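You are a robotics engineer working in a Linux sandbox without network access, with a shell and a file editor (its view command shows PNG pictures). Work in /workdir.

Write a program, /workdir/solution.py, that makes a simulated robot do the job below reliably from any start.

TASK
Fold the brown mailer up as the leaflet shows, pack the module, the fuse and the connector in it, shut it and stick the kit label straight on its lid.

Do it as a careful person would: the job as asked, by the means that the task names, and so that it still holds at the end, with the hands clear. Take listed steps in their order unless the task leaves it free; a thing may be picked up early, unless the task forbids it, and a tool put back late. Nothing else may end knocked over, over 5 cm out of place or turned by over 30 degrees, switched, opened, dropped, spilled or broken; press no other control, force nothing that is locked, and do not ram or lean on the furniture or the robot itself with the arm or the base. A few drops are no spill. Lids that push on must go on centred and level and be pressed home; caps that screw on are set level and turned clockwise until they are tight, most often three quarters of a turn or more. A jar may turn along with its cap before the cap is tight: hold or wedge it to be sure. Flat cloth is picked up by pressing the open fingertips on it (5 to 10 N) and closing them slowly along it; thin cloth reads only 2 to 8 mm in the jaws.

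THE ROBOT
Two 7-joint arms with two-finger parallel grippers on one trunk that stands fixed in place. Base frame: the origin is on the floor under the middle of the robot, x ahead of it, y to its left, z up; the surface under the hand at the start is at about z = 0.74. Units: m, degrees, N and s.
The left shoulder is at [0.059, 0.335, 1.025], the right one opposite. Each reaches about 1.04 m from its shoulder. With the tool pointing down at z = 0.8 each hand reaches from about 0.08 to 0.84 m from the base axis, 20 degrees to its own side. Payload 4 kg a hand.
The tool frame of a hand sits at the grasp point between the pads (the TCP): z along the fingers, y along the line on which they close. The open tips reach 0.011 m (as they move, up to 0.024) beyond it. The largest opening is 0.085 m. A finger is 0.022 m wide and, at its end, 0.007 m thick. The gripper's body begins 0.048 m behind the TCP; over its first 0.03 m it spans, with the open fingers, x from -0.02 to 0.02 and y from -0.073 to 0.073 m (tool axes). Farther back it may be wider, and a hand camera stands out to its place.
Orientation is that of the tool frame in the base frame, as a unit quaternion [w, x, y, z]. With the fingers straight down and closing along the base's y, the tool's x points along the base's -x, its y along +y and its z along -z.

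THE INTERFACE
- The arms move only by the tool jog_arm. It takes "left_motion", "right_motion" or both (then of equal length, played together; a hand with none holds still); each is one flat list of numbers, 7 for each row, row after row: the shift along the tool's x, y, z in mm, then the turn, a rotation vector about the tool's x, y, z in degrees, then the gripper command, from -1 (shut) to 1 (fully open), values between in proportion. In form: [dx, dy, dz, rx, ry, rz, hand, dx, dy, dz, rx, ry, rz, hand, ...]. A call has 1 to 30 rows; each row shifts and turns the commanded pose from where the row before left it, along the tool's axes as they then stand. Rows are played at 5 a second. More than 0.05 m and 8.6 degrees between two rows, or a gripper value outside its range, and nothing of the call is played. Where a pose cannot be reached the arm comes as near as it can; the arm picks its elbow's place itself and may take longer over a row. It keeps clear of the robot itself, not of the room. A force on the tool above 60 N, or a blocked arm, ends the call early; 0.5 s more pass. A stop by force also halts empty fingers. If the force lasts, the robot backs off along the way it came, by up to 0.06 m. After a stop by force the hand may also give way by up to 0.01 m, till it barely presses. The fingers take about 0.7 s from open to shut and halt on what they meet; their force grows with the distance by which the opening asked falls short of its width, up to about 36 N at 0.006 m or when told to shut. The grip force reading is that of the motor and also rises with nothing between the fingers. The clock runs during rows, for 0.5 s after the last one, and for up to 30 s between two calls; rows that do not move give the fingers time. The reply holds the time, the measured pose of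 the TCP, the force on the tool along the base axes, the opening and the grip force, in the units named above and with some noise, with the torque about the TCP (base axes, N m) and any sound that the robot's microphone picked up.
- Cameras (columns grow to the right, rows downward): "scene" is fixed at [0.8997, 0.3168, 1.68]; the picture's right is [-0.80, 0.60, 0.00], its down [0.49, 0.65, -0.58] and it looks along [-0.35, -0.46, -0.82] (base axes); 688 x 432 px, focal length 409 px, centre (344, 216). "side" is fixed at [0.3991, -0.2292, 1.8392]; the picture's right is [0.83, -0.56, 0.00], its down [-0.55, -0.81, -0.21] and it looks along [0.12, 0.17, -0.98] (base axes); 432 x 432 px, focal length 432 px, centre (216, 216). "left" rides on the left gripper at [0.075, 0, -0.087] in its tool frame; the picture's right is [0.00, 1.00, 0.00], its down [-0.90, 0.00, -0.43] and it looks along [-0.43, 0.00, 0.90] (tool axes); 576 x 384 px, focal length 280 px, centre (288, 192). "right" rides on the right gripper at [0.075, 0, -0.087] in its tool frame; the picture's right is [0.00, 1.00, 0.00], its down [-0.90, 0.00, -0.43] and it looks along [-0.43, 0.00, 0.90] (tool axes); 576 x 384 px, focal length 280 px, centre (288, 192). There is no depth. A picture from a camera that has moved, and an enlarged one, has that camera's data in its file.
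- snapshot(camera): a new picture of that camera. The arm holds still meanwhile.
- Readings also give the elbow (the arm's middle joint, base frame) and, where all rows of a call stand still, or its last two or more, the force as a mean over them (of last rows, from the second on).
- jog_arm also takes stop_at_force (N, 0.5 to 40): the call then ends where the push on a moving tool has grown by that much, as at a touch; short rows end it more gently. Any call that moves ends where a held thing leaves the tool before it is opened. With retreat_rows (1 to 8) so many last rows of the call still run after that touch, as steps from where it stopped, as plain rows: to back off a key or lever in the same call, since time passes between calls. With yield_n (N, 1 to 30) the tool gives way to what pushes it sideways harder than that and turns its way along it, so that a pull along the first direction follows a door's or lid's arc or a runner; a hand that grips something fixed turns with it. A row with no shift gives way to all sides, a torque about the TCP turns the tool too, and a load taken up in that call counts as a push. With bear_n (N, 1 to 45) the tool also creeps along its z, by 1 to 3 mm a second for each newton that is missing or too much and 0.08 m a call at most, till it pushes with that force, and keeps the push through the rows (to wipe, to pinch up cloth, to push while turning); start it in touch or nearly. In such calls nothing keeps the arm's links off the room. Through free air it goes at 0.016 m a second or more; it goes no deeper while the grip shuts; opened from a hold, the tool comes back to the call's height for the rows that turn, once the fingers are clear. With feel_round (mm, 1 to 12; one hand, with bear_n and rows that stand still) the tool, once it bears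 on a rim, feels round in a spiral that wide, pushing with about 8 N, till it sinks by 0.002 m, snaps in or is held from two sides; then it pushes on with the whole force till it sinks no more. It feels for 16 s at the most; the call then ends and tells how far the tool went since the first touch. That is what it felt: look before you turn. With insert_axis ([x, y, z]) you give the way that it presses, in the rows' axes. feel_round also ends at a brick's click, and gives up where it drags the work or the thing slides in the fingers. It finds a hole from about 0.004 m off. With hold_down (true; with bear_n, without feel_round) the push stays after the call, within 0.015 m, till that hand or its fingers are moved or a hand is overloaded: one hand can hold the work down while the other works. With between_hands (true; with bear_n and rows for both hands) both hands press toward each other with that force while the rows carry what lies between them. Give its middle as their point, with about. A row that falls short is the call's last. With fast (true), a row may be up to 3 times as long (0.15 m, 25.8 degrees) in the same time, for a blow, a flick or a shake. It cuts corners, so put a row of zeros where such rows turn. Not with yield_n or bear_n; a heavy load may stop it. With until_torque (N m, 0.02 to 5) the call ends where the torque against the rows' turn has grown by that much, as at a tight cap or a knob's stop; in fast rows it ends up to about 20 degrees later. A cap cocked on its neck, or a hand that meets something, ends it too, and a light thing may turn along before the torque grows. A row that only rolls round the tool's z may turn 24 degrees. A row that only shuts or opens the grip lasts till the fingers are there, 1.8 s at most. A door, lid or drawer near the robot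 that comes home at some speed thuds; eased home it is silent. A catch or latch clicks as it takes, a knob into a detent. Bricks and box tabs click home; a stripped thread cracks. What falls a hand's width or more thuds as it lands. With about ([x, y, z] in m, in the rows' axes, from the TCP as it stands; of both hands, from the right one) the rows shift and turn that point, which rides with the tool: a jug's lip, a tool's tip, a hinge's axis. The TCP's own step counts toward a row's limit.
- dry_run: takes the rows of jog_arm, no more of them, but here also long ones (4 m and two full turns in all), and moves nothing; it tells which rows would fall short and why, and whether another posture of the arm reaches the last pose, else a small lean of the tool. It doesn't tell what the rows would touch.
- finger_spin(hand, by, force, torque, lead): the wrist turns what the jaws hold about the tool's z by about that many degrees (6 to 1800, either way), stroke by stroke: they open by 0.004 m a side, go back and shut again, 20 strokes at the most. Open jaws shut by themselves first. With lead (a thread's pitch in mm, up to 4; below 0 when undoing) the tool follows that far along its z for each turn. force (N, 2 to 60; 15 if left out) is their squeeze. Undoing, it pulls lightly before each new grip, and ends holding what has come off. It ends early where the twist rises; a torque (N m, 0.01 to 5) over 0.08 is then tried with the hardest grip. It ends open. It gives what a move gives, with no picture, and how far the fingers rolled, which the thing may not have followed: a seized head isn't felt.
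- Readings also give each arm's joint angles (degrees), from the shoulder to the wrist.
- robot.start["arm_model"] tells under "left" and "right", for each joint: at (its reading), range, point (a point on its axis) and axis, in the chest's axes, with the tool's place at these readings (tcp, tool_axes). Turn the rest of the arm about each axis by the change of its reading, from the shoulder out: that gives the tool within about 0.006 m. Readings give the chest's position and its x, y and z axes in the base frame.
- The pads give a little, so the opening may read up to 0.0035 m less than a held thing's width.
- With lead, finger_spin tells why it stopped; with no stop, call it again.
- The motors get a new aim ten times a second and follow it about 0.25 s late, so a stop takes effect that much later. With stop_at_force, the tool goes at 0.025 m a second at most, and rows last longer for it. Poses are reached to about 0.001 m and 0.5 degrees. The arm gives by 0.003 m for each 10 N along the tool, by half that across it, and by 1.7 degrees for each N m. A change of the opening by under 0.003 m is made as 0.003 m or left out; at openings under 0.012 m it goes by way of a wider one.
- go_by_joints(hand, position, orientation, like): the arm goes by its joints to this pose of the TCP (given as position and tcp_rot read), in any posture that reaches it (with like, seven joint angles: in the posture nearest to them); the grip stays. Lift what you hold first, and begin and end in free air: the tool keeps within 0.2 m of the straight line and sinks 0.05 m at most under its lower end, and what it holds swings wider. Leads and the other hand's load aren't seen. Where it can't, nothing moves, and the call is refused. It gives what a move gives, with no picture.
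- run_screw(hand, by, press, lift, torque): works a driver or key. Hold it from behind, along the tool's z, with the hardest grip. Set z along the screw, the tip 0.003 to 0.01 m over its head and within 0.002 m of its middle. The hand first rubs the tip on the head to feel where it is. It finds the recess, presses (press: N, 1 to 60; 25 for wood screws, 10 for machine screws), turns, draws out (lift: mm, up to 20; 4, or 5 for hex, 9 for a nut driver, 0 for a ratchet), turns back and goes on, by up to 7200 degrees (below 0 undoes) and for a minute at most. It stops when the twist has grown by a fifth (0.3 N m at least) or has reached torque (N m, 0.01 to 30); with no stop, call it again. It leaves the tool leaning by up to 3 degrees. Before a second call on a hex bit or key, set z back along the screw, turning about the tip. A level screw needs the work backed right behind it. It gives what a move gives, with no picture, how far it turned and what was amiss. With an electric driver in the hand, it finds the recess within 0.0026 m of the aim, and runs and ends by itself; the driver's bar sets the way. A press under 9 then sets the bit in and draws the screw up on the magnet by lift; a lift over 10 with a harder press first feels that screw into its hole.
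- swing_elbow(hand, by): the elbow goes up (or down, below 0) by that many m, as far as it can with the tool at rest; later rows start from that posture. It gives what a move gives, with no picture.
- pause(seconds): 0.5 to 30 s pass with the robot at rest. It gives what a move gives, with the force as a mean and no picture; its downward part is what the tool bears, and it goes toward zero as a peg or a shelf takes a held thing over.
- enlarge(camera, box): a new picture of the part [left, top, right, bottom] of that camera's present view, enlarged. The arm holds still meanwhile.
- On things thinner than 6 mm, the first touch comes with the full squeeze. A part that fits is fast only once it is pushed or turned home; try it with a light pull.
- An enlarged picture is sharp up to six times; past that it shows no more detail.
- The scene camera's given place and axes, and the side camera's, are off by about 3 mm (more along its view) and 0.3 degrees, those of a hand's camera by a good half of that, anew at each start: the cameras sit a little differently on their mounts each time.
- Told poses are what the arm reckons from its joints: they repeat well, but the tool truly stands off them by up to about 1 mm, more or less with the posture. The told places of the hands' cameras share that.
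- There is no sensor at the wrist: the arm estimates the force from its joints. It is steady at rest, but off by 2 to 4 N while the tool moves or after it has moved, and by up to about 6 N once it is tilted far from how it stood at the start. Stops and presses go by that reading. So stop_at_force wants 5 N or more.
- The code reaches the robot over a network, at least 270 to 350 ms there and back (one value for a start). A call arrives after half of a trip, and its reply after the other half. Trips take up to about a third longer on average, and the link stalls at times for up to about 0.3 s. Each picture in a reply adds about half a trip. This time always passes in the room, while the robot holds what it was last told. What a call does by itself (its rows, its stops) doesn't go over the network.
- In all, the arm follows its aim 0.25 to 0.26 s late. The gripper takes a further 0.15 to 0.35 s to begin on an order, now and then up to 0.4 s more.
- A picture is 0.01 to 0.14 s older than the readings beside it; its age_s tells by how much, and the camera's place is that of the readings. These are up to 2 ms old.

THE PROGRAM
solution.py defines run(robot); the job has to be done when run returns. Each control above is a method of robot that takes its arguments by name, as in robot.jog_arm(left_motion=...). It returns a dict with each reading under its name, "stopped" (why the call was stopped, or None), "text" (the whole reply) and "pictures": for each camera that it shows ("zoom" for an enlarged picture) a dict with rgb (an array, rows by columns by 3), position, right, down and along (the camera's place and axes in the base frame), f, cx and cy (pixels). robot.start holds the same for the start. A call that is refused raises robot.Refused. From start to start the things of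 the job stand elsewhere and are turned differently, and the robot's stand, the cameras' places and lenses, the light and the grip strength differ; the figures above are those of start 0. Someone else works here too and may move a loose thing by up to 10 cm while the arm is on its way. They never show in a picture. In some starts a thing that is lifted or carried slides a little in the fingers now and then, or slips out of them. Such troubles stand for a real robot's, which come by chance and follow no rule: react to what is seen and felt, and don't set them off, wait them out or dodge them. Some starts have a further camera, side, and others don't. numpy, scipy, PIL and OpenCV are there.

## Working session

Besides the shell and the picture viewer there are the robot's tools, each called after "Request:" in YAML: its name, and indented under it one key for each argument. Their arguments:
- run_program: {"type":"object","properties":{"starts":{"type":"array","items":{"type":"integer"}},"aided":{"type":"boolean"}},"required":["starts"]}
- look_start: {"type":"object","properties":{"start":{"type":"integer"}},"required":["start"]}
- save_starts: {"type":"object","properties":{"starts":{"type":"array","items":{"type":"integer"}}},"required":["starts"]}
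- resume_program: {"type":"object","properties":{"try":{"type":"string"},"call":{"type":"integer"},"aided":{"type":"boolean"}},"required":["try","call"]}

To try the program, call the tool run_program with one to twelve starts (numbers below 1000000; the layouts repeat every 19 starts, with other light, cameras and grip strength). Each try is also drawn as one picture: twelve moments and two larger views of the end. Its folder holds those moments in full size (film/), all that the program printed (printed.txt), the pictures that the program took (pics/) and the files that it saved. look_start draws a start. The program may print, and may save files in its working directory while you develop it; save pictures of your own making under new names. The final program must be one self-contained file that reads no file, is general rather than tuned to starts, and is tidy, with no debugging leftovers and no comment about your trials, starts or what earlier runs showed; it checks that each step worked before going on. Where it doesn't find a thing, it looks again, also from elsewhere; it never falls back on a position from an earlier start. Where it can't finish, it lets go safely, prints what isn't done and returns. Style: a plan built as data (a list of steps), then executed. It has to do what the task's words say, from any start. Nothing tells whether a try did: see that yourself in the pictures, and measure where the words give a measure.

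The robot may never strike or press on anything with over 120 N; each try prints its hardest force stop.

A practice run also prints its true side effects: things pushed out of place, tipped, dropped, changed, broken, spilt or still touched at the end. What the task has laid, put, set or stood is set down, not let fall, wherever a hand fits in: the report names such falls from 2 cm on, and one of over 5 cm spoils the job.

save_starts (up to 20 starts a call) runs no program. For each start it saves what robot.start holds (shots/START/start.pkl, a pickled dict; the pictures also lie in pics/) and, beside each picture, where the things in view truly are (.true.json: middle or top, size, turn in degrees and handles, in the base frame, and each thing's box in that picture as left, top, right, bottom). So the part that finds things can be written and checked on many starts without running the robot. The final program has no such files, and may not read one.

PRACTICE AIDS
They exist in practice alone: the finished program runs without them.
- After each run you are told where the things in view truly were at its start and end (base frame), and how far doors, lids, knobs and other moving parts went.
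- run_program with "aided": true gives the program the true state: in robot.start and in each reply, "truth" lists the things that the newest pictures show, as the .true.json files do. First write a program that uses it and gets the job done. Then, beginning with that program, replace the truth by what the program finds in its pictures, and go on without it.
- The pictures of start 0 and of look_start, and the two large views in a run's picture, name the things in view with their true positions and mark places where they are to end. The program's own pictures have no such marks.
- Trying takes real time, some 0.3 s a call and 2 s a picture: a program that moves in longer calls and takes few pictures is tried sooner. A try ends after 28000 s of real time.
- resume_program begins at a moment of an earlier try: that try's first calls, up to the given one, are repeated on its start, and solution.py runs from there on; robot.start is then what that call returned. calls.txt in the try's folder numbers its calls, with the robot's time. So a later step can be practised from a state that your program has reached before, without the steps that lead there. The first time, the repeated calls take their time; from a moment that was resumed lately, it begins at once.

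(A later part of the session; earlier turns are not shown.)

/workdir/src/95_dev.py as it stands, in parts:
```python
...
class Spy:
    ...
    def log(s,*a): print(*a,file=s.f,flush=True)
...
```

Request:
run_program:
  starts: [0,1,2,3,4,5,6,7]
  aided: true

```text
start 0: the program ran to its end; ended at 1448 s after 559 calls; force stops 0; side effects: none; picture: runs/075_start0/film.png
truly, at the start (base frame, m): brown mailer middle [0.513, -0.129, 0.741], turned -67.0 degrees; module middle [0.537, 0.188, 0.749], turned -176.0 degrees; brown mailer inside top [0.517, -0.128, 0.743], turned -67.0 degrees; fuse middle [0.585, 0.272, 0.75], turned 85.0 degrees; connector middle [0.705, 0.143, 0.751], turned -105.0 degrees; kit label middle [0.488, -0.445, 0.815], turned -123.0 degrees; brown mailer right front ear middle [0.479, -0.265, 0.741], turned to -0.0 degrees (shut 90.0, open 0.0); brown mailer right outer wall middle [0.559, -0.24, 0.741], turned to -0.0 degrees (shut 90.0, open 0.0); brown mailer right wall top middle [0.572, -0.27, 0.741], turned to 0.0 degrees (shut 90.0, open 0.0); brown mailer front wall middle [0.435, -0.162, 0.741], turned to 0.0 degrees (shut 90.0, open 0.0); brown mailer right inner wall middle [0.584, -0.299, 0.741], turned to 0.0 degrees (shut 90.0, open 0.0); brown mailer right back ear middle [0.634, -0.201, 0.741], turned to 0.0 degrees (shut 90.0, open 0.0); brown mailer left inner wall middle [0.442, 0.041, 0.741], turned to 0.0 degrees (shut 90.0, open 0.0); label feeder middle [0.528, -0.47, 0.777], turned -123.0 degrees; brown mailer back wall middle [0.592, -0.096, 0.741], turned to -0.0 degrees (shut 90.0, open 0.0); brown mailer left wall top middle [0.455, 0.011, 0.741], turned to 0.0 degrees (shut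 90.0, open 0.0)
truly, at the end (base frame, m): brown mailer middle [0.47, 0.002, 0.741], turned 89.0 degrees; module middle [0.468, 0.002, 0.752], turned 179.0 degrees; brown mailer inside top [0.466, 0.002, 0.743], turned 89.0 degrees; fuse middle [0.465, -0.052, 0.753], turned 0.0 degrees; connector middle [0.473, 0.055, 0.757], turned -4.0 degrees; kit label middle [0.468, 0.002, 0.799], turned -93.0 degrees; brown mailer lid middle [0.47, 0.002, 0.797], turned to 91.3 degrees (shut 90.0, open 0.0); brown mailer left wall top middle [0.468, -0.086, 0.799], turned to 92.6 degrees (shut 90.0, open 0.0); brown mailer right wall top middle [0.472, 0.09, 0.799], turned to 90.5 degrees (shut 90.0, open 0.0); brown mailer back wall middle [0.414, 0.003, 0.771], turned to 91.2 degrees (shut 90.0, open 0.0); brown mailer left lid wing middle [0.468, -0.075, 0.776], turned to 96.3 degrees (shut 90.0, open 0.0); brown mailer tuck flap middle [0.524, 0.001, 0.769], turned to 88.3 degrees (shut 90.0, open 0.0); brown mailer front wall middle [0.527, 0.001, 0.77], turned to 89.3 degrees (shut 90.0, open 0.0); brown mailer right lid wing middle [0.471, 0.08, 0.776], turned to 94.4 degrees (shut 90.0, open 0.0); brown mailer left inner wall middle [0.468, -0.082, 0.771], turned to 86.6 degrees (shut 90.0, open 0.0); brown mailer right inner wall middle [0.472, 0.086, 0.771], turned to 88.8 degrees (shut 90.0, open 0.0)
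truly, parts that move: brown mailer right front ear turns from 90 (shut) to 0 (open) degrees: -0 at the start, -56.2 to 154.8 on the way, 89.5 at the end; brown mailer right outer wall turns from 90 (shut) to 0 (open) degrees: -0 at the start, -0 to 90.5 on the way, 89.5 at the end; brown mailer right wall top turns from 90 (shut) to 0 (open) degrees: 0 at the start, 0 to 97.9 on the way, 90.5 at the end; brown mailer front wall turns from 90 (shut) to 0 (open) degrees: 0 at the start, 0 to 154.2 on the way, 89.3 at the end; brown mailer right inner wall turns from 90 (shut) to 0 (open) degrees: 0 at the start, 0 to 103.6 on the way, 88.8 at the end; brown mailer right back ear turns from 90 (shut) to 0 (open) degrees: 0 at the start, -38.3 to 155.8 on the way, 89.5 at the end; brown mailer left inner wall turns from 90 (shut) to 0 (open) degrees: 0 at the start, 0 to 105.4 on the way, 86.6 at the end; brown mailer back wall turns from 90 (shut) to 0 (open) degrees: -0 at the start, -0 to 149.3 on the way, 91.2 at the end
1 trouble: the module isn't in the fingers
2 trouble: the mailer didn't follow the hands
2 trouble: the mailer didn't follow the hands
14 trouble: the connector isn't in the fingers

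start 1: the program crashed; ended at 1239 s after 477 calls; force stops 0; side effects: none; picture: runs/075_start1/film.png
truly, at the start (base frame, m): brown mailer middle [0.355, -0.033, 0.741], turned -64.0 degrees; module middle [0.281, 0.294, 0.749], turned -149.0 degrees; brown mailer inside top [0.359, -0.031, 0.743], turned -64.0 degrees; fuse middle [0.474, 0.431, 0.75], turned 64.0 degrees; connector middle [0.386, 0.253, 0.751], turned -72.0 degrees; kit label middle [0.311, -0.339, 0.815], turned -78.0 degrees; brown mailer right back ear middle [0.481, -0.096, 0.741], turned to 0.0 degrees (shut 90.0, open 0.0); brown mailer right outer wall middle [0.409, -0.14, 0.741], turned to -0.0 degrees (shut 90.0, open 0.0); brown mailer back wall middle [0.432, 0.005, 0.741], turned to -0.0 degrees (shut 90.0, open 0.0); brown mailer right wall top middle [0.423, -0.169, 0.741], turned to 0.0 degrees (shut 90.0, open 0.0); brown mailer right lid wing middle [0.553, -0.047, 0.741], turned to 0.0 degrees (shut 90.0, open 0.0); brown mailer right inner wall middle [0.438, -0.198, 0.741], turned to 0.0 degrees (shut 90.0, open 0.0); brown mailer lid middle [0.507, 0.043, 0.741], turned to -0.0 degrees (shut 90.0, open 0.0); brown mailer right front ear middle [0.33, -0.171, 0.741], turned to -0.0 degrees (shut 90.0, open 0.0); brown mailer front wall middle [0.279, -0.071, 0.741], turned to 0.0 degrees (shut 90.0, open 0.0); brown mailer left back ear middle [0.381, 0.105, 0.741], turned to 0.0 degrees (shut 90.0, open 0.0)
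truly, at the end (base frame, m): brown mailer middle [0.507, 0.014, 0.741], turned 90.0 degrees; module middle [0.504, 0.011, 0.752], turned 180.0 degrees; brown mailer inside top [0.503, 0.014, 0.743], turned 90.0 degrees; fuse middle [0.506, -0.041, 0.753], turned 1.0 degrees; connector middle [0.507, 0.066, 0.754], turned -1.0 degrees; kit label middle [0.311, -0.339, 0.815], turned -78.0 degrees; brown mailer tuck flap middle [0.451, 0.014, 0.931], turned to 33.7 degrees (shut 90.0, open 0.0); brown mailer lid middle [0.445, 0.014, 0.854], turned to -4.6 degrees (shut 90.0, open 0.0); brown mailer right lid wing middle [0.466, 0.092, 0.857], turned to 93.6 degrees (shut 90.0, open 0.0); brown mailer left lid wing middle [0.465, -0.064, 0.857], turned to 94.3 degrees (shut 90.0, open 0.0); brown mailer right wall top middle [0.508, 0.102, 0.799], turned to 91.4 degrees (shut 90.0, open 0.0); brown mailer back wall middle [0.45, 0.014, 0.771], turned to 89.0 degrees (shut 90.0, open 0.0); brown mailer right back ear middle [0.476, 0.102, 0.77], turned to 89.5 degrees (shut 90.0, open 0.0); brown mailer right inner wall middle [0.508, 0.098, 0.771], turned to 87.9 degrees (shut 90.0, open 0.0); brown mailer right outer wall middle [0.508, 0.105, 0.771], turned to 89.5 degrees (shut 90.0, open 0.0); brown mailer left wall top middle [0.507, -0.074, 0.799], turned to 92.6 degrees (shut 90.0, open 0.0)
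truly, parts that move: brown mailer right back ear turns from 90 (shut) to 0 (open) degrees: 0 at the start, -37.3 to 156 on the way, 89.5 at the end; brown mailer right outer wall turns from 90 (shut) to 0 (open) degrees: -0 at the start, -0 to 90.5 on the way, 89.5 at the end; brown mailer back wall turns from 90 (shut) to 0 (open) degrees: -0 at the start, -0 to 149.1 on the way, 89 at the end; brown mailer right wall top turns from 90 (shut) to 0 (open) degrees: 0 at the start, -0.1 to 97.6 on the way, 91.4 at the end; brown mailer right lid wing turns from 90 (shut) to 0 (open) degrees: 0 at the start, -5.4 to 157.7 on the way, 93.6 at the end; brown mailer right inner wall turns from 90 (shut) to 0 (open) degrees: 0 at the start, 0 to 100.4 on the way, 87.9 at the end; brown mailer lid turns from 90 (shut) to 0 (open) degrees: -0 at the start, -20.8 to 26.2 on the way, -4.6 at the end; brown mailer right front ear turns from 90 (shut) to 0 (open) degrees: -0 at the start, -62.4 to 155.1 on the way, 89.5 at the end
2 trouble: the mailer didn't follow the hands
2 trouble: the mailer didn't follow the hands
12 trouble: the left hand can't reach its pose
17 trouble: the left hand can't reach its pose
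Traceback (most recent call last):
  File "solution.py", line 1646, in run
    try: action(job,*args); break
         ~~~~~~^^^^^^^^^^^
  File "solution.py", line 1449, in fold_flap
    arms.go("left", *[bending(*key) for key in through(keys, 5)])
    ~~~~~~~^^^^^^^^^^^^^^^^^^^^^^^^^^^^^^^^^^^^^^^^^^^^^^^^^^^^^^
  File "solution.py", line 298, in go
    self.move({hand: list(path)})
    ~~~~~~~~~^^^^^^^^^^^^^^^^^^^^
  File "solution.py", line 281, in move
    raise Trouble(f"the {hand} hand can't reach its pose")
<run_path>.Trouble: the left hand can't reach its pose

During handling of the above exception, another exception occurred:

Traceback (most recent call last):
  File "solution.py", line 1650, in run
    job.recover()
    ~~~~~~~~~~~^^
  File "solution.py", line 945, in recover
    self.let_go(hand)
    ~~~~~~~~~~~^^^^^^
  File "solution.py", line 1098, in let_go
    self.arms.withdraw(hand, 50, max(30, self.arms.aim[hand].gap))
    ~~~~~~~~~~~~~~~~~~^^^^^^^^^^^^^^^^^^^^^^^^^^^^^^^^^^^^^^^^^^^^
  File "solution.py", line 354, in withdraw
    self.go(hand, eased.slow(3), loose.slow(5), loose.back(distance))
    ~~~~~~~^^^^^^^^^^^^^^^^^^^^^^^^^^^^^^^^^^^^^^^^^^^^^^^^^^^^^^^^^^
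  File "solution.py", line 298, in go
    self.move({hand: list(path)})
    ~~~~~~~~~^^^^^^^^^^^^^^^^^^^^
  File "solution.py", line 281, in move
    raise Trouble(f"the {hand} hand can't reach its pose")
<run_path>.Trouble: the left hand can't reach its pose

start 2: the program ran to its end; ended at 250 s after 102 calls; force stops 0; side effects: none; picture: runs/075_start2/film.png
truly, at the start (base frame, m): brown mailer middle [0.5, -0.209, 0.741], turned -83.0 degrees; module middle [0.655, 0.1, 0.749], turned -85.0 degrees; brown mailer inside top [0.504, -0.209, 0.743], turned -83.0 degrees; fuse middle [0.736, 0.083, 0.75], turned -93.0 degrees; connector middle [0.541, 0.092, 0.751], turned 179.0 degrees; kit label middle [0.569, -0.433, 0.815], turned -128.0 degrees; label feeder middle [0.606, -0.463, 0.777], turned -128.0 degrees; brown mailer right inner wall middle [0.522, -0.392, 0.741], turned to 0.0 degrees (shut 90.0, open 0.0); brown mailer right wall top middle [0.518, -0.36, 0.741], turned to 0.0 degrees (shut 90.0, open 0.0); brown mailer right outer wall middle [0.514, -0.328, 0.741], turned to -0.0 degrees (shut 90.0, open 0.0); brown mailer right back ear middle [0.597, -0.311, 0.741], turned to 0.0 degrees (shut 90.0, open 0.0); brown mailer right front ear middle [0.43, -0.33, 0.741], turned to -0.0 degrees (shut 90.0, open 0.0); brown mailer right lid wing middle [0.681, -0.289, 0.741], turned to 0.0 degrees (shut 90.0, open 0.0); brown mailer back wall middle [0.586, -0.199, 0.741], turned to -0.0 degrees (shut 90.0, open 0.0); brown mailer left inner wall middle [0.479, -0.026, 0.741], turned to 0.0 degrees (shut 90.0, open 0.0); brown mailer front wall middle [0.416, -0.219, 0.741], turned to 0.0 degrees (shut 90.0, open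 0.0)
truly, at the end (base frame, m): brown mailer middle [0.587, -0.087, 0.742], turned -10.0 degrees; module middle [0.69, 0.298, 0.749], turned -84.0 degrees; brown mailer inside top [0.587, -0.083, 0.743], turned -10.0 degrees; fuse middle [0.43, 0.339, 0.75], turned -92.0 degrees; connector middle [0.6, 0.32, 0.751], turned -180.0 degrees; kit label middle [0.569, -0.433, 0.815], turned -128.0 degrees; brown mailer left lid wing middle [0.517, 0.098, 0.742], turned to 0.1 degrees (shut 90.0, open 0.0); brown mailer lid middle [0.617, 0.079, 0.741], turned to 0.0 degrees (shut 90.0, open 0.0); brown mailer front wall middle [0.572, -0.171, 0.742], turned to 0.1 degrees (shut 90.0, open 0.0); brown mailer tuck flap middle [0.631, 0.158, 0.742], turned to 0.1 degrees (shut 90.0, open 0.0); brown mailer left back ear middle [0.491, 0.015, 0.742], turned to 0.1 degrees (shut 90.0, open 0.0); brown mailer back wall middle [0.602, -0.003, 0.741], turned to -0.0 degrees (shut 90.0, open 0.0); brown mailer left front ear middle [0.461, -0.15, 0.742], turned to 0.0 degrees (shut 90.0, open 0.0); brown mailer right front ear middle [0.682, -0.19, 0.742], turned to 0.0 degrees (shut 90.0, open 0.0); brown mailer right lid wing middle [0.716, 0.063, 0.742], turned to 0.1 degrees (shut 90.0, open 0.0); label feeder middle [0.606, -0.463, 0.777], turned -128.0 degrees
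truly, parts that move: brown mailer right inner wall turns from 90 (shut) to 0 (open) degrees: 0 at the start, 0 to 0 on the way, 0 at the end; brown mailer right wall top turns from 90 (shut) to 0 (open) degrees: 0 at the start, 0 to 0.4 on the way, 0.4 at the end; brown mailer right outer wall turns from 90 (shut) to 0 (open) degrees: -0 at the start, -0 to -0 on the way, 0 at the end; brown mailer right back ear turns from 90 (shut) to 0 (open) degrees: 0 at the start, 0 to 0.1 on the way, 0.1 at the end; brown mailer right front ear turns from 90 (shut) to 0 (open) degrees: -0 at the start, -0 to 0.1 on the way, 0 at the end; brown mailer right lid wing turns from 90 (shut) to 0 (open) degrees: 0 at the start, 0 to 0.1 on the way, 0.1 at the end; brown mailer back wall turns from 90 (shut) to 0 (open) degrees: -0 at the start, -0.1 to -0 on the way, -0 at the end; brown mailer left inner wall turns from 90 (shut) to 0 (open) degrees: 0 at the start, 0 to 0.1 on the way, 0.1 at the end
2 trouble: the mailer didn't follow the hands
2 trouble: the mailer didn't follow the hands
2 trouble: the mailer didn't follow the hands

start 3: the program crashed; ended at 1208 s after 469 calls; force stops 0; side effects: none; picture: runs/075_start3/film.png
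truly, at the start (base frame, m): brown mailer middle [0.531, -0.097, 0.741], turned -99.0 degrees; module middle [0.51, 0.223, 0.749], turned 53.0 degrees; brown mailer inside top [0.535, -0.097, 0.743], turned -99.0 degrees; fuse middle [0.58, 0.363, 0.75], turned 25.0 degrees; connector middle [0.666, 0.168, 0.751], turned 119.0 degrees; kit label middle [0.495, -0.454, 0.815], turned -119.0 degrees; brown mailer right outer wall middle [0.512, -0.215, 0.741], turned to -0.0 degrees (shut 90.0, open 0.0); brown mailer right wall top middle [0.507, -0.247, 0.741], turned to 0.0 degrees (shut 90.0, open 0.0); brown mailer right inner wall middle [0.502, -0.279, 0.741], turned to 0.0 degrees (shut 90.0, open 0.0); brown mailer right front ear middle [0.43, -0.194, 0.741], turned to -0.0 degrees (shut 90.0, open 0.0); brown mailer right back ear middle [0.597, -0.221, 0.741], turned to 0.0 degrees (shut 90.0, open 0.0); brown mailer front wall middle [0.447, -0.083, 0.741], turned to 0.0 degrees (shut 90.0, open 0.0); brown mailer left inner wall middle [0.561, 0.085, 0.741], turned to 0.0 degrees (shut 90.0, open 0.0); brown mailer back wall middle [0.616, -0.11, 0.741], turned to -0.0 degrees (shut 90.0, open 0.0); brown mailer left wall top middle [0.556, 0.054, 0.741], turned to 0.0 degrees (shut 90.0, open 0.0); brown mailer right lid wing middle [0.684, -0.224, 0.741], turned to 0.0 degrees (shut 90.0, open 0.0)
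truly, at the end (base frame, m): brown mailer middle [0.518, 0.006, 0.741], turned 90.0 degrees; module middle [0.515, 0.005, 0.752], turned 0.0 degrees; brown mailer inside top [0.514, 0.006, 0.743], turned 90.0 degrees; fuse middle [0.515, -0.048, 0.753], turned 1.0 degrees; connector middle [0.517, 0.059, 0.754], turned 179.0 degrees; kit label middle [0.495, -0.454, 0.815], turned -119.0 degrees; brown mailer tuck flap middle [0.465, 0.006, 0.931], turned to 31.6 degrees (shut 90.0, open 0.0); brown mailer lid middle [0.457, 0.006, 0.854], turned to -3.4 degrees (shut 90.0, open 0.0); brown mailer right lid wing middle [0.478, 0.084, 0.857], turned to 95.5 degrees (shut 90.0, open 0.0); brown mailer left lid wing middle [0.478, -0.071, 0.857], turned to 96.1 degrees (shut 90.0, open 0.0); brown mailer right wall top middle [0.518, 0.094, 0.799], turned to 92.7 degrees (shut 90.0, open 0.0); brown mailer back wall middle [0.461, 0.006, 0.771], turned to 89.1 degrees (shut 90.0, open 0.0); brown mailer right back ear middle [0.486, 0.094, 0.77], turned to 89.5 degrees (shut 90.0, open 0.0); brown mailer right inner wall middle [0.518, 0.09, 0.771], turned to 86.6 degrees (shut 90.0, open 0.0); brown mailer right outer wall middle [0.518, 0.097, 0.771], turned to 89.5 degrees (shut 90.0, open 0.0); brown mailer left wall top middle [0.519, -0.081, 0.799], turned to 92.5 degrees (shut 90.0, open 0.0)
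truly, parts that move: brown mailer right outer wall turns from 90 (shut) to 0 (open) degrees: -0 at the start, -0.1 to 90.5 on the way, 89.5 at the end; brown mailer right wall top turns from 90 (shut) to 0 (open) degrees: 0 at the start, 0 to 97.5 on the way, 92.7 at the end; brown mailer right inner wall turns from 90 (shut) to 0 (open) degrees: 0 at the start, 0 to 100.2 on the way, 86.6 at the end; brown mailer right front ear turns from 90 (shut) to 0 (open) degrees: -0 at the start, -48.1 to 153.5 on the way, 89.5 at the end; brown mailer right back ear turns from 90 (shut) to 0 (open) degrees: 0 at the start, -40.6 to 157.9 on the way, 89.5 at the end; brown mailer front wall turns from 90 (shut) to 0 (open) degrees: 0 at the start, 0 to 152 on the way, 90.3 at the end; brown mailer left inner wall turns from 90 (shut) to 0 (open) degrees: 0 at the start, 0 to 110.9 on the way, 86.8 at the end; brown mailer back wall turns from 90 (shut) to 0 (open) degrees: -0 at the start, -0 to 149.9 on the way, 89.1 at the end
2 trouble: the mailer didn't follow the hands
2 trouble: the mailer didn't follow the hands
17 trouble: the left hand can't reach its pose
Traceback (most recent call last):
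  File "solution.py", line 1646, in run
    try: action(job,*args); break
         ~~~~~~^^^^^^^^^^^
  File "solution.py", line 1449, in fold_flap
    arms.go("left", *[bending(*key) for key in through(keys, 5)])
    ~~~~~~~^^^^^^^^^^^^^^^^^^^^^^^^^^^^^^^^^^^^^^^^^^^^^^^^^^^^^^
  File "solution.py", line 298, in go
    self.move({hand: list(path)})
    ~~~~~~~~~^^^^^^^^^^^^^^^^^^^^
  File "solution.py", line 281, in move
    raise Trouble(f"the {hand} hand can't reach its pose")
<run_path>.Trouble: the left hand can't reach its pose

During handling of the above exception, another exception occurred:

Traceback (most recent call last):
  File "solution.py", line 1650, in run
    job.recover()
    ~~~~~~~~~~~^^
  File "solution.py", line 945, in recover
    self.let_go(hand)
    ~~~~~~~~~~~^^^^^^
  File "solution.py", line 1098, in let_go
    self.arms.withdraw(hand, 50, max(30, self.arms.aim[hand].gap))
    ~~~~~~~~~~~~~~~~~~^^^^^^^^^^^^^^^^^^^^^^^^^^^^^^^^^^^^^^^^^^^^
  File "solution.py", line 354, in withdraw
    self.go(hand, eased.slow(3), loose.slow(5), loose.back(distance))
    ~~~~~~~^^^^^^^^^^^^^^^^^^^^^^^^^^^^^^^^^^^^^^^^^^^^^^^^^^^^^^^^^^
  File "solution.py", line 298, in go
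    self.move({hand: list(path)})
    ~~~~~~~~~^^^^^^^^^^^^^^^^^^^^
  File "solution.py", line 281, in move
    raise Trouble(f"the {hand} hand can't reach its pose")
<run_path>.Trouble: the left hand can't reach its pose

start 4: the program ran to its end; ended at 587 s after 223 calls; force stops 0; side effects: bx box front is still touched; picture: runs/075_start4/film.png
truly, at the start (base frame, m): brown mailer middle [0.448, 0.055, 0.741], turned -71.0 degrees; module middle [0.611, 0.402, 0.749], turned 122.0 degrees; brown mailer inside top [0.452, 0.056, 0.743], turned -71.0 degrees; fuse middle [0.457, 0.342, 0.75], turned 18.0 degrees; connector middle [0.365, 0.367, 0.751], turned -89.0 degrees; kit label middle [0.461, -0.242, 0.815], turned -92.0 degrees; brown mailer front wall middle [0.368, 0.027, 0.741], turned to 0.0 degrees (shut 90.0, open 0.0); brown mailer right front ear middle [0.406, -0.079, 0.741], turned to -0.0 degrees (shut 90.0, open 0.0); brown mailer right outer wall middle [0.488, -0.058, 0.741], turned to -0.0 degrees (shut 90.0, open 0.0); brown mailer right wall top middle [0.499, -0.089, 0.741], turned to 0.0 degrees (shut 90.0, open 0.0); brown mailer right inner wall middle [0.509, -0.119, 0.741], turned to 0.0 degrees (shut 90.0, open 0.0); brown mailer left front ear middle [0.331, 0.133, 0.741], turned to -0.0 degrees (shut 90.0, open 0.0); brown mailer right back ear middle [0.565, -0.023, 0.741], turned to 0.0 degrees (shut 90.0, open 0.0); brown mailer back wall middle [0.529, 0.084, 0.741], turned to -0.0 degrees (shut 90.0, open 0.0); brown mailer left outer wall middle [0.408, 0.168, 0.741], turned to -0.0 degrees (shut 90.0, open 0.0); label feeder middle [0.509, -0.244, 0.777], turned -92.0 degrees
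truly, at the end (base frame, m): brown mailer middle [0.343, 0.103, 0.745], turned 98.0 degrees; module middle [0.611, 0.402, 0.749], turned 122.0 degrees; brown mailer inside top [0.339, 0.102, 0.746], turned 98.0 degrees; fuse middle [0.439, 0.449, 0.75], turned 18.0 degrees; connector middle [0.69, 0.337, 0.751], turned -89.0 degrees; kit label middle [0.461, -0.242, 0.815], turned -92.0 degrees; brown mailer right front ear middle [0.359, 0.197, 0.773], turned to 82.2 degrees (shut 90.0, open 0.0); brown mailer front wall middle [0.396, 0.11, 0.777], turned to 92.6 degrees (shut 90.0, open 0.0); brown mailer right outer wall middle [0.326, 0.221, 0.744], turned to -0.0 degrees (shut 90.0, open 0.0); brown mailer right back ear middle [0.29, 0.183, 0.774], turned to 91.8 degrees (shut 90.0, open 0.0); brown mailer right wall top middle [0.322, 0.253, 0.743], turned to 0.7 degrees (shut 90.0, open 0.0); brown mailer back wall middle [0.279, 0.094, 0.769], turned to 76.7 degrees (shut 90.0, open 0.0); brown mailer right inner wall middle [0.317, 0.285, 0.743], turned to 0.1 degrees (shut 90.0, open 0.0); brown mailer right lid wing middle [0.236, 0.19, 0.847], turned to 0.7 degrees (shut 90.0, open 0.0); brown mailer lid middle [0.25, 0.09, 0.847], turned to -3.6 degrees (shut 90.0, open 0.0); brown mailer left front ear middle [0.417, 0.001, 0.778], turned to -13.6 degrees (shut 90.0, open 0.0)
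truly, parts that move: brown mailer front wall turns from 90 (shut) to 0 (open) degrees: 0 at the start, 0 to 147.4 on the way, 92.6 at the end; brown mailer right front ear turns from 90 (shut) to 0 (open) degrees: -0 at the start, -29.8 to 139 on the way, 82.2 at the end; brown mailer right outer wall turns from 90 (shut) to 0 (open) degrees: -0 at the start, -0.1 to 0.6 on the way, -0 at the end; brown mailer right wall top turns from 90 (shut) to 0 (open) degrees: 0 at the start, -0.1 to 0.8 on the way, 0.7 at the end; brown mailer right inner wall turns from 90 (shut) to 0 (open) degrees: 0 at the start, 0 to 0.1 on the way, 0.1 at the end; brown mailer left front ear turns from 90 (shut) to 0 (open) degrees: -0 at the start, -29.8 to -0 on the way, -13.6 at the end; brown mailer right back ear turns from 90 (shut) to 0 (open) degrees: 0 at the start, -36.1 to 158.5 on the way, 91.8 at the end; brown mailer back wall turns from 90 (shut) to 0 (open) degrees: -0 at the start, -0.1 to 148.8 on the way, 76.7 at the end
2 trouble: the mailer didn't follow the hands
2 trouble: the mailer didn't follow the hands
7 trouble: the fingers missed the front wall
7 trouble: the fingers missed the front wall
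7 trouble: the fingers missed the front wall

start 5: the program ran to its end; ended at 1424 s after 526 calls; force stops 0; side effects: none; picture: runs/075_start5/film.png
truly, at the start (base frame, m): brown mailer middle [0.288, 0.003, 0.741], turned -88.0 degrees; module middle [0.372, 0.314, 0.749], turned 131.0 degrees; brown mailer inside top [0.292, 0.003, 0.743], turned -88.0 degrees; fuse middle [0.484, 0.216, 0.75], turned -40.0 degrees; connector middle [0.501, 0.307, 0.751], turned 129.0 degrees; kit label middle [0.458, -0.321, 0.815], turned -124.0 degrees; brown mailer right lid wing middle [0.462, -0.092, 0.741], turned to 0.0 degrees (shut 90.0, open 0.0); brown mailer tuck flap middle [0.538, 0.011, 0.741], turned to -0.0 degrees (shut 90.0, open 0.0); brown mailer right back ear middle [0.376, -0.106, 0.741], turned to 0.0 degrees (shut 90.0, open 0.0); brown mailer lid middle [0.458, 0.009, 0.741], turned to -0.0 degrees (shut 90.0, open 0.0); label feeder middle [0.498, -0.348, 0.777], turned -124.0 degrees; brown mailer back wall middle [0.374, 0.006, 0.741], turned to -0.0 degrees (shut 90.0, open 0.0); leaflet middle [0.772, 0.037, 0.873], turned -91.0 degrees; brown mailer right wall top middle [0.294, -0.149, 0.741], turned to 0.0 degrees (shut 90.0, open 0.0); brown mailer right outer wall middle [0.292, -0.117, 0.741], turned to -0.0 degrees (shut 90.0, open 0.0); brown mailer right inner wall middle [0.295, -0.181, 0.741], turned to 0.0 degrees (shut 90.0, open 0.0)
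truly, at the end (base frame, m): brown mailer middle [0.406, 0.052, 0.741], turned 88.0 degrees; module middle [0.403, 0.051, 0.752], turned 177.0 degrees; brown mailer inside top [0.402, 0.052, 0.743], turned 88.0 degrees; fuse middle [0.409, -0.002, 0.753], turned -2.0 degrees; connector middle [0.405, 0.106, 0.754], turned 178.0 degrees; kit label middle [0.405, 0.051, 0.799], turned -93.0 degrees; brown mailer lid middle [0.406, 0.052, 0.797], turned to 91.1 degrees (shut 90.0, open 0.0); brown mailer left wall top middle [0.402, -0.035, 0.799], turned to 93.3 degrees (shut 90.0, open 0.0); brown mailer right wall top middle [0.409, 0.14, 0.799], turned to 92.8 degrees (shut 90.0, open 0.0); brown mailer back wall middle [0.35, 0.054, 0.771], turned to 91.3 degrees (shut 90.0, open 0.0); brown mailer left lid wing middle [0.403, -0.025, 0.776], turned to 95.3 degrees (shut 90.0, open 0.0); brown mailer tuck flap middle [0.46, 0.05, 0.769], turned to 88.4 degrees (shut 90.0, open 0.0); brown mailer front wall middle [0.463, 0.05, 0.77], turned to 89.1 degrees (shut 90.0, open 0.0); brown mailer right lid wing middle [0.409, 0.13, 0.776], turned to 94.8 degrees (shut 90.0, open 0.0); brown mailer left inner wall middle [0.403, -0.032, 0.771], turned to 86.0 degrees (shut 90.0, open 0.0); brown mailer left outer wall middle [0.402, -0.039, 0.771], turned to 89.5 degrees (shut 90.0, open 0.0)
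truly, parts that move: brown mailer right lid wing turns from 90 (shut) to 0 (open) degrees: 0 at the start, -5.1 to 160.1 on the way, 94.8 at the end; brown mailer tuck flap turns from 90 (shut) to 0 (open) degrees: -0 at the start, -3.9 to 123.3 on the way, 88.4 at the end; brown mailer right back ear turns from 90 (shut) to 0 (open) degrees: 0 at the start, -40.8 to 155.5 on the way, 89.5 at the end; brown mailer lid turns from 90 (shut) to 0 (open) degrees: -0 at the start, -20.9 to 91.4 on the way, 91.1 at the end; brown mailer back wall turns from 90 (shut) to 0 (open) degrees: -0 at the start, -0 to 149.9 on the way, 91.3 at the end; brown mailer right wall top turns from 90 (shut) to 0 (open) degrees: 0 at the start, -0.2 to 98.2 on the way, 92.8 at the end; brown mailer right outer wall turns from 90 (shut) to 0 (open) degrees: -0 at the start, -0 to 90.6 on the way, 89.5 at the end; brown mailer right inner wall turns from 90 (shut) to 0 (open) degrees: 0 at the start, 0 to 98.6 on the way, 86.5 at the end
1 trouble: the fuse isn't in the fingers
2 trouble: the mailer didn't follow the hands

start 6: the program ran to its end; ended at 1283 s after 470 calls; force stops 0; side effects: none; picture: runs/075_start6/film.png
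truly, at the start (base frame, m): brown mailer middle [0.419, 0.086, 0.741], turned -116.0 degrees; module middle [0.575, 0.405, 0.749], turned -168.0 degrees; brown mailer inside top [0.422, 0.084, 0.743], turned -116.0 degrees; fuse middle [0.515, 0.331, 0.75], turned -153.0 degrees; connector middle [0.632, 0.279, 0.751], turned -178.0 degrees; kit label middle [0.522, -0.324, 0.815], turned -66.0 degrees; brown mailer right outer wall middle [0.366, -0.022, 0.741], turned to -0.0 degrees (shut 90.0, open 0.0); brown mailer right wall top middle [0.352, -0.051, 0.741], turned to 0.0 degrees (shut 90.0, open 0.0); brown mailer right inner wall middle [0.338, -0.079, 0.741], turned to 0.0 degrees (shut 90.0, open 0.0); brown mailer right back ear middle [0.445, -0.052, 0.741], turned to 0.0 degrees (shut 90.0, open 0.0); brown mailer left inner wall middle [0.5, 0.251, 0.741], turned to 0.0 degrees (shut 90.0, open 0.0); brown mailer right front ear middle [0.294, 0.022, 0.741], turned to -0.0 degrees (shut 90.0, open 0.0); brown mailer left wall top middle [0.486, 0.223, 0.741], turned to 0.0 degrees (shut 90.0, open 0.0); brown mailer left front ear middle [0.393, 0.224, 0.741], turned to -0.0 degrees (shut 90.0, open 0.0); brown mailer left outer wall middle [0.472, 0.194, 0.741], turned to -0.0 degrees (shut 90.0, open 0.0); brown mailer back wall middle [0.496, 0.048, 0.741], turned to -0.0 degrees (shut 90.0, open 0.0)
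truly, at the end (base frame, m): brown mailer middle [0.445, 0.057, 0.741], turned 89.0 degrees; module middle [0.443, 0.055, 0.752], turned 179.0 degrees; brown mailer inside top [0.441, 0.057, 0.743], turned 89.0 degrees; fuse middle [0.441, 0.004, 0.753], turned -180.0 degrees; connector middle [0.443, 0.11, 0.754], turned 179.0 degrees; kit label middle [0.444, 0.055, 0.799], turned -91.0 degrees; brown mailer lid middle [0.444, 0.057, 0.797], turned to 91.1 degrees (shut 90.0, open 0.0); brown mailer left wall top middle [0.443, -0.03, 0.799], turned to 92.8 degrees (shut 90.0, open 0.0); brown mailer right wall top middle [0.446, 0.145, 0.799], turned to 93.5 degrees (shut 90.0, open 0.0); brown mailer back wall middle [0.389, 0.058, 0.771], turned to 91.3 degrees (shut 90.0, open 0.0); brown mailer left lid wing middle [0.443, -0.02, 0.776], turned to 94.6 degrees (shut 90.0, open 0.0); brown mailer right lid wing middle [0.446, 0.135, 0.776], turned to 95.3 degrees (shut 90.0, open 0.0); brown mailer tuck flap middle [0.499, 0.056, 0.769], turned to 88.5 degrees (shut 90.0, open 0.0); brown mailer front wall middle [0.502, 0.056, 0.77], turned to 89.1 degrees (shut 90.0, open 0.0); brown mailer left inner wall middle [0.443, -0.027, 0.771], turned to 86.5 degrees (shut 90.0, open 0.0); brown mailer right inner wall middle [0.446, 0.141, 0.771], turned to 85.8 degrees (shut 90.0, open 0.0)
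truly, parts that move: brown mailer right outer wall turns from 90 (shut) to 0 (open) degrees: -0 at the start, -0 to 90.6 on the way, 89.5 at the end; brown mailer right wall top turns from 90 (shut) to 0 (open) degrees: 0 at the start, 0 to 96.6 on the way, 93.5 at the end; brown mailer right inner wall turns from 90 (shut) to 0 (open) degrees: 0 at the start, 0 to 96.2 on the way, 85.8 at the end; brown mailer right back ear turns from 90 (shut) to 0 (open) degrees: 0 at the start, -38.4 to 155.7 on the way, 89.5 at the end; brown mailer left inner wall turns from 90 (shut) to 0 (open) degrees: 0 at the start, 0 to 99.6 on the way, 86.5 at the end; brown mailer right front ear turns from 90 (shut) to 0 (open) degrees: -0 at the start, -53.2 to 154.5 on the way, 89.5 at the end; brown mailer left wall top turns from 90 (shut) to 0 (open) degrees: 0 at the start, 0 to 98.5 on the way, 92.8 at the end; brown mailer left front ear turns from 90 (shut) to 0 (open) degrees: -0 at the start, -53.2 to 153.1 on the way, 89.5 at the end

start 7: the program ran to its end; ended at 224 s after 107 calls; force stops 0; side effects: bx fuse is still touched; picture: runs/075_start7/film.png
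truly, at the start (base frame, m): brown mailer middle [0.47, 0.029, 0.741], turned 61.0 degrees; module middle [0.402, 0.503, 0.749], turned 127.0 degrees; brown mailer inside top [0.466, 0.031, 0.743], turned 61.0 degrees; fuse middle [0.306, 0.344, 0.75], turned 171.0 degrees; connector middle [0.614, 0.29, 0.751], turned -180.0 degrees; kit label middle [0.525, -0.259, 0.815], turned -78.0 degrees; brown mailer left back ear middle [0.341, -0.028, 0.741], turned to 0.0 degrees (shut 90.0, open 0.0); brown mailer left outer wall middle [0.411, -0.076, 0.741], turned to -0.0 degrees (shut 90.0, open 0.0); brown mailer left wall top middle [0.395, -0.104, 0.741], turned to 0.0 degrees (shut 90.0, open 0.0); brown mailer left inner wall middle [0.379, -0.131, 0.741], turned to 0.0 degrees (shut 90.0, open 0.0); brown mailer back wall middle [0.395, 0.071, 0.741], turned to -0.0 degrees (shut 90.0, open 0.0); brown mailer left lid wing middle [0.272, 0.025, 0.741], turned to 0.0 degrees (shut 90.0, open 0.0); brown mailer left front ear middle [0.488, -0.11, 0.741], turned to -0.0 degrees (shut 90.0, open 0.0); brown mailer lid middle [0.322, 0.112, 0.741], turned to -0.0 degrees (shut 90.0, open 0.0); brown mailer front wall middle [0.544, -0.013, 0.741], turned to 0.0 degrees (shut 90.0, open 0.0); brown mailer right back ear middle [0.451, 0.168, 0.741], turned to 0.0 degrees (shut 90.0, open 0.0)
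truly, at the end (base frame, m): brown mailer middle [0.422, 0.057, 0.742], turned 9.0 degrees; module middle [0.402, 0.503, 0.749], turned 127.0 degrees; brown mailer inside top [0.422, 0.061, 0.743], turned 9.0 degrees; fuse middle [0.268, 0.365, 0.786], turned 172.0 degrees; connector middle [0.614, 0.29, 0.751], turned -180.0 degrees; kit label middle [0.525, -0.259, 0.815], turned -78.0 degrees; brown mailer tuck flap middle [0.383, 0.304, 0.742], turned to -0.0 degrees (shut 90.0, open 0.0); brown mailer left lid wing middle [0.296, 0.21, 0.742], turned to 0.0 degrees (shut 90.0, open 0.0); brown mailer lid middle [0.396, 0.224, 0.742], turned to 0.0 degrees (shut 90.0, open 0.0); brown mailer left back ear middle [0.298, 0.123, 0.742], turned to 0.0 degrees (shut 90.0, open 0.0); brown mailer right lid wing middle [0.495, 0.241, 0.742], turned to 0.0 degrees (shut 90.0, open 0.0); brown mailer back wall middle [0.409, 0.142, 0.742], turned to -0.0 degrees (shut 90.0, open 0.0); brown mailer right back ear middle [0.52, 0.158, 0.742], turned to 0.0 degrees (shut 90.0, open 0.0); brown mailer left outer wall middle [0.304, 0.038, 0.742], turned to 0.0 degrees (shut 90.0, open 0.0); brown mailer left wall top middle [0.272, 0.033, 0.742], turned to -0.1 degrees (shut 90.0, open 0.0); brown mailer left inner wall middle [0.24, 0.028, 0.742], turned to 0.1 degrees (shut 90.0, open 0.0)
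truly, parts that move: brown mailer left back ear turns from 90 (shut) to 0 (open) degrees: 0 at the start, 0 to 0 on the way, 0 at the end; brown mailer left outer wall turns from 90 (shut) to 0 (open) degrees: -0 at the start, -0 to -0 on the way, 0 at the end; brown mailer left wall top turns from 90 (shut) to 0 (open) degrees: 0 at the start, -0.1 to 0 on the way, -0.1 at the end; brown mailer left inner wall turns from 90 (shut) to 0 (open) degrees: 0 at the start, 0 to 0.1 on the way, 0.1 at the end; brown mailer back wall turns from 90 (shut) to 0 (open) degrees: -0 at the start, -0 to -0 on the way, -0 at the end; brown mailer left lid wing turns from 90 (shut) to 0 (open) degrees: 0 at the start, 0 to 0 on the way, 0 at the end; brown mailer left front ear turns from 90 (shut) to 0 (open) degrees: -0 at the start, -0 to -0 on the way, 0 at the end; brown mailer lid turns from 90 (shut) to 0 (open) degrees: -0 at the start, -0 to -0 on the way, 0 at the end
2 trouble: the mailer didn't follow the hands
2 trouble: the left hand can't reach its pose
2 trouble: the left hand can't reach its pose
```

```bash
cd /workdir; cat > tmp/l.sh <<'E'
#!/bin/bash
# l.sh RUN FROM TO : log lines of steps FROM..TO without swing noise
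awk -v a=$2 -v b=$3 '/^==/{on=($2>=a&&$2<=b)} on' /workdir/runs/$1/log.txt | grep -v ' swing \|row 1 elbows' | sed 's/(1 is at the shoulder)//; s/the commanded pose is now the measured one//; s/ [a-z+-]*[0-9-]*\/?//g' | cut -c1-${4:-210}
E
chmod +x tmp/l.sh; for s in 0 2 3 4 7; do echo "--- $s"; tmp/l.sh 075_start$s 2 2; done
```

```text
--- 0
== 2 lay the blank sideways #70 t=167 [35, 45, 131] [9, -35, 144]
  #73 lr (513,-129,293) err 0.1 0.0 -0.4 mis 0
  #76 lr (513,-129,293) err 0.1 0.5 -0.4 mis 0
  #84 lr (586,-66,335) err 0.2 0.4 0.4 mis 0
  #84 TROUBLE the mailer didn't follow the hands ['lay_sideways', 'check_moved']
  #88 lr (586,-66,335) err 0.4 0.0 -0.3 mis 0
  #91 lr (586,-66,335) err -0.0 0.0 -0.3 mis 0
  #98 lr (588,-48,351) err 0.3 0.3 0.4 mis 0
  #98 TROUBLE the mailer didn't follow the hands ['lay_sideways', 'check_moved']
  #102 lr (589,-48,351) err 0.8 0.1 0.4 mis 0
  #105 lr (588,-48,351) err 0.1 0.1 0.3 mis 0
  #112 lr (570,-28,360) err 0.5 0.1 -0.5 mis 0
--- 2
== 2 lay the blank sideways #57 t=136 [36, 28, 132] [9, -33, 144]
  #60 lr (500,-209,277) err 0.4 0.1 -0.2 mis 0
  #63 lr (501,-209,277) err 0.7 0.1 -0.4 mis 0
  #72 lr (541,-142,292) err 0.1 -0.1 -0.1 mis 0
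  #72 TROUBLE the mailer didn't follow the hands ['lay_sideways', 'check_moved']
  #76 lr (541,-142,292) err -0.0 -0.5 -0.1 mis 0
  #79 lr (541,-142,292) err 0.4 -0.2 -0.3 mis 0
  #88 lr (585,-96,336) err -0.8 0.7 -0.1 mis 0
  #88 TROUBLE the mailer didn't follow the hands ['lay_sideways', 'check_moved']
  #92 lr (586,-97,336) err -0.3 0.4 -0.1 mis 0
  #95 lr (586,-97,336) err -0.3 0.5 -0.1 mis 0
  #102 lr (586,-87,350) err -0.6 -0.2 -0.1 mis 0
  #102 TROUBLE the mailer didn't follow the hands ['lay_sideways', 'check_moved']
--- 3
== 2 lay the blank sideways #41 t=104 [42, 35, 124] [8, -35, 145]
  #44 lr (532,-96,261) err 1.0 1.2 -0.3 mis 0
  #47 lr (532,-96,261) err 1.1 1.4 -0.3 mis 0
  #55 lr (554,-3,210) err 0.9 1.5 0.1 mis 0
  #55 TROUBLE the mailer didn't follow the hands ['lay_sideways', 'check_moved']
  #59 lr (554,-3,210) err 0.6 1.4 0.1 mis 0
  #62 lr (553,-3,210) err 0.2 0.9 0.0 mis 0
  #69 lr (581,29,188) err 0.8 1.1 0.4 mis 0
  #69 TROUBLE the mailer didn't follow the hands ['lay_sideways', 'check_moved']
  #73 lr (580,29,188) err 0.5 0.8 0.4 mis 0
  #76 lr (580,28,188) err 0.0 0.5 0.3 mis 0
  #83 lr (594,34,182) err 0.2 1.6 0.4 mis 0
--- 4
== 2 lay the blank sideways #42 t=106 [41, 32, 126] [9, -34, 145]
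  #45 lr (448,55,289) err 0.0 -0.5 0.4 mis 0
  #48 lr (449,55,290) err 0.6 -0.2 0.6 mis 0
  #56 lr (469,31,-38) err 0.3 -0.4 -0.4 mis 0
  #56 TROUBLE the mailer didn't follow the hands ['lay_sideways', 'check_moved']
  #60 lr (468,31,-38) err -0.7 -0.3 -0.4 mis 0
  #63 lr (469,31,-38) err -0.5 -0.1 -0.4 mis 0
  #70 lr (521,40,2) err 0.3 -0.6 0.3 mis 0
  #70 TROUBLE the mailer didn't follow the hands ['lay_sideways', 'check_moved']
  #74 lr (521,41,2) err 0.3 -0.5 0.3 mis 0
  #77 lr (521,40,2) err -0.2 -0.9 0.3 mis 0
  #84 lr (520,54,-2) err 0.7 -0.1 0.5 mis 0
--- 7
== 2 lay the blank sideways #31 t=81 [20, 50, 138] [9, -34, 144]
  #34 lr (470,30,60) err 0.4 0.9 -0.5 mis 0
  #38 lr (471,30,60) err 0.5 0.7 -0.6 mis 0
  #45 lr (423,58,9) err 1.0 1.0 -0.2 mis 0
  #45 TROUBLE the mailer didn't follow the hands ['lay_sideways', 'check_moved']
  #49 lr (423,58,9) err 1.0 1.0 -0.2 mis 0
  #57 left hand o row 2 (row 2: joint 4 at its end ; short by 0.011 m and 0.0 degrees) elbows [0.2109, 0.6298, 1.278] [0.088, -0.337, 1.445] at [0.2696, 0.3643, 0.8113] [0.3812, -0.3791, 1.0296]
  #59 left hand o row 1 (row 1: joint 4 at its end ; short by 0.011 m and 0.0 degrees) elbows [0.186, 0.5501, 1.361] [0.088, -0.337, 1.445] at [0.2695, 0.3643, 0.8116] [0.3812, -0.3793, 1.0296]
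  #61 left hand o row 1 (row 1: joint 4 at its end ; short by 0.011 m and 0.0 degrees) elbows [0.183, 0.5219, 1.379] [0.088, -0.337, 1.445] at [0.2696, 0.3643, 0.8117] [0.3812, -0.3793, 1.0296]
  #63 left hand o row 1 (row 1: joint 4 at its end ; short by 0.029 m and 0.0 degrees) elbows [0.1891, 0.5539, 1.3569] [0.088, -0.337, 1.445] at [0.2698, 0.3652, 0.8104] [0.3812, -0.3792, 1.0296]
  #65 left hand o row 1 (row 1: joint 4 at its end ; short by 0.015 m and 0.0 degrees) elbows [0.192, 0.57, 1.3449] [0.088, -0.337, 1.445] at [0.2701, 0.3653, 0.8101] [0.3812, -0.3792, 1.0296]
  #67 left hand o row 1 (row 1: joint 4 at its end ; short by 0.015 m and 0.0 degrees) elbows [0.1961, 0.5819, 1.3341] [0.088, -0.337, 1.445] at [0.2703, 0.3654, 0.8096] [0.3812, -0.3793, 1.0296]
  #69 left hand o row 1 (row 1: joint 4 at its end ; short by 0.014 m and 0.0 degrees) elbows [0.199, 0.591, 1.325] [0.088, -0.337, 1.445] at [0.2705, 0.3655, 0.809] [0.3812, -0.3792, 1.0296]
  #71 left hand o row 1 (row 1: joint 4 at its end ; short by 0.029 m and 1.0 degrees) elbows [0.2079, 0.6199, 1.292] [0.088, -0.337, 1.445] at [0.2699, 0.3659, 0.8078] [0.3812, -0.3792, 1.0296]
  #73 left hand o row 1 (row 1: joint 4 at its end ; short by 0.015 m and 0.0 degrees) elbows [0.2042, 0.605, 1.3088] [0.088, -0.337, 1.445] at [0.2706, 0.3659, 0.807] [0.3812, -0.3792, 1.0296]
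  #73 TROUBLE the left hand can't reach its pose ['lay_sideways', 'put_aside', 'set_down', 'go', 'move']
  #82 lr (423,58,9) err 1.0 0.9 -0.2 mis 0
  #90 left hand o row 2 (row 2: joint 4 at its end ; short by 0.012 m and 0.0 degrees) elbows [0.299, 0.0869, 1.2721] [0.0878, -0.3371, 1.4447] at [0.2706, 0.3626, 0.8113] [0.3809, -0.3801, 1.0297]
  #93 left hand o row 1 (row 1: joint 4 at its end ; short by 0.012 m and 1.0 degrees) elbows [0.2828, 0.1101, 1.3059] [0.0878, -0.3371, 1.4447] at [0.2703, 0.3633, 0.8117] [0.3809, -0.38, 1.0297]
  #95 left hand o row 1 (row 1: joint 4 at its end ; short by 0.013 m and 1.0 degrees) elbows [0.2541, 0.1537, 1.354] [0.0878, -0.3371, 1.4447] at [0.2703, 0.3633, 0.8118] [0.3809, -0.3801, 1.0297]
  #97 left hand o row 1 (row 1: joint 4 at its end ; short by 0.029 m and 1.0 degrees) elbows [0.27, 0.13, 1.3302] [0.0878, -0.3371, 1.4447] at [0.2701, 0.364, 0.8102] [0.3809, -0.38, 1.0297]
  #99 left hand o row 1 (row 1: joint 4 at its end ; short by 0.015 m and 0.0 degrees) elbows [0.2729, 0.127, 1.3261] [0.0878, -0.3371, 1.4447] at [0.2708, 0.3641, 0.8101] [0.3809, -0.3801, 1.0297]
  #101 left hand o row 1 (row 1: joint 4 at its end ; short by 0.015 m and 0.0 degrees) elbows [0.2789, 0.119, 1.316] [0.0878, -0.3371, 1.4447] at [0.2705, 0.3643, 0.8094] [0.3809, -0.3801, 1.0297]
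  #103 left hand o row 1 (row 1: joint 4 at its end ; short by 0.014 m and 0.0 degrees) elbows [0.28, 0.1198, 1.3161] [0.0878, -0.3371, 1.4447] at [0.271, 0.3641, 0.8089] [0.3809, -0.3801, 1.0297]
  #105 left hand o row 1 (row 1: joint 4 at its end ; short by 0.014 m and 0.0 degrees) elbows [0.2829, 0.119, 1.3119] [0.0878, -0.3371, 1.4447] at [0.2707, 0.3651, 0.8075] [0.381, -0.38, 1.0297]
  #107 left hand o row 1 (row 1: joint 4 at its end ; short by 0.028 m and 1.0 degrees) elbows [0.3021, 0.0969, 1.278] [0.0878, -0.3371, 1.4447] at [0.2707, 0.365, 0.8071] [0.3809, -0.38, 1.0297]
  #107 TROUBLE the left hand can't reach its pose ['lay_sideways', 'put_aside', 'set_down', 'go', 'move']
```

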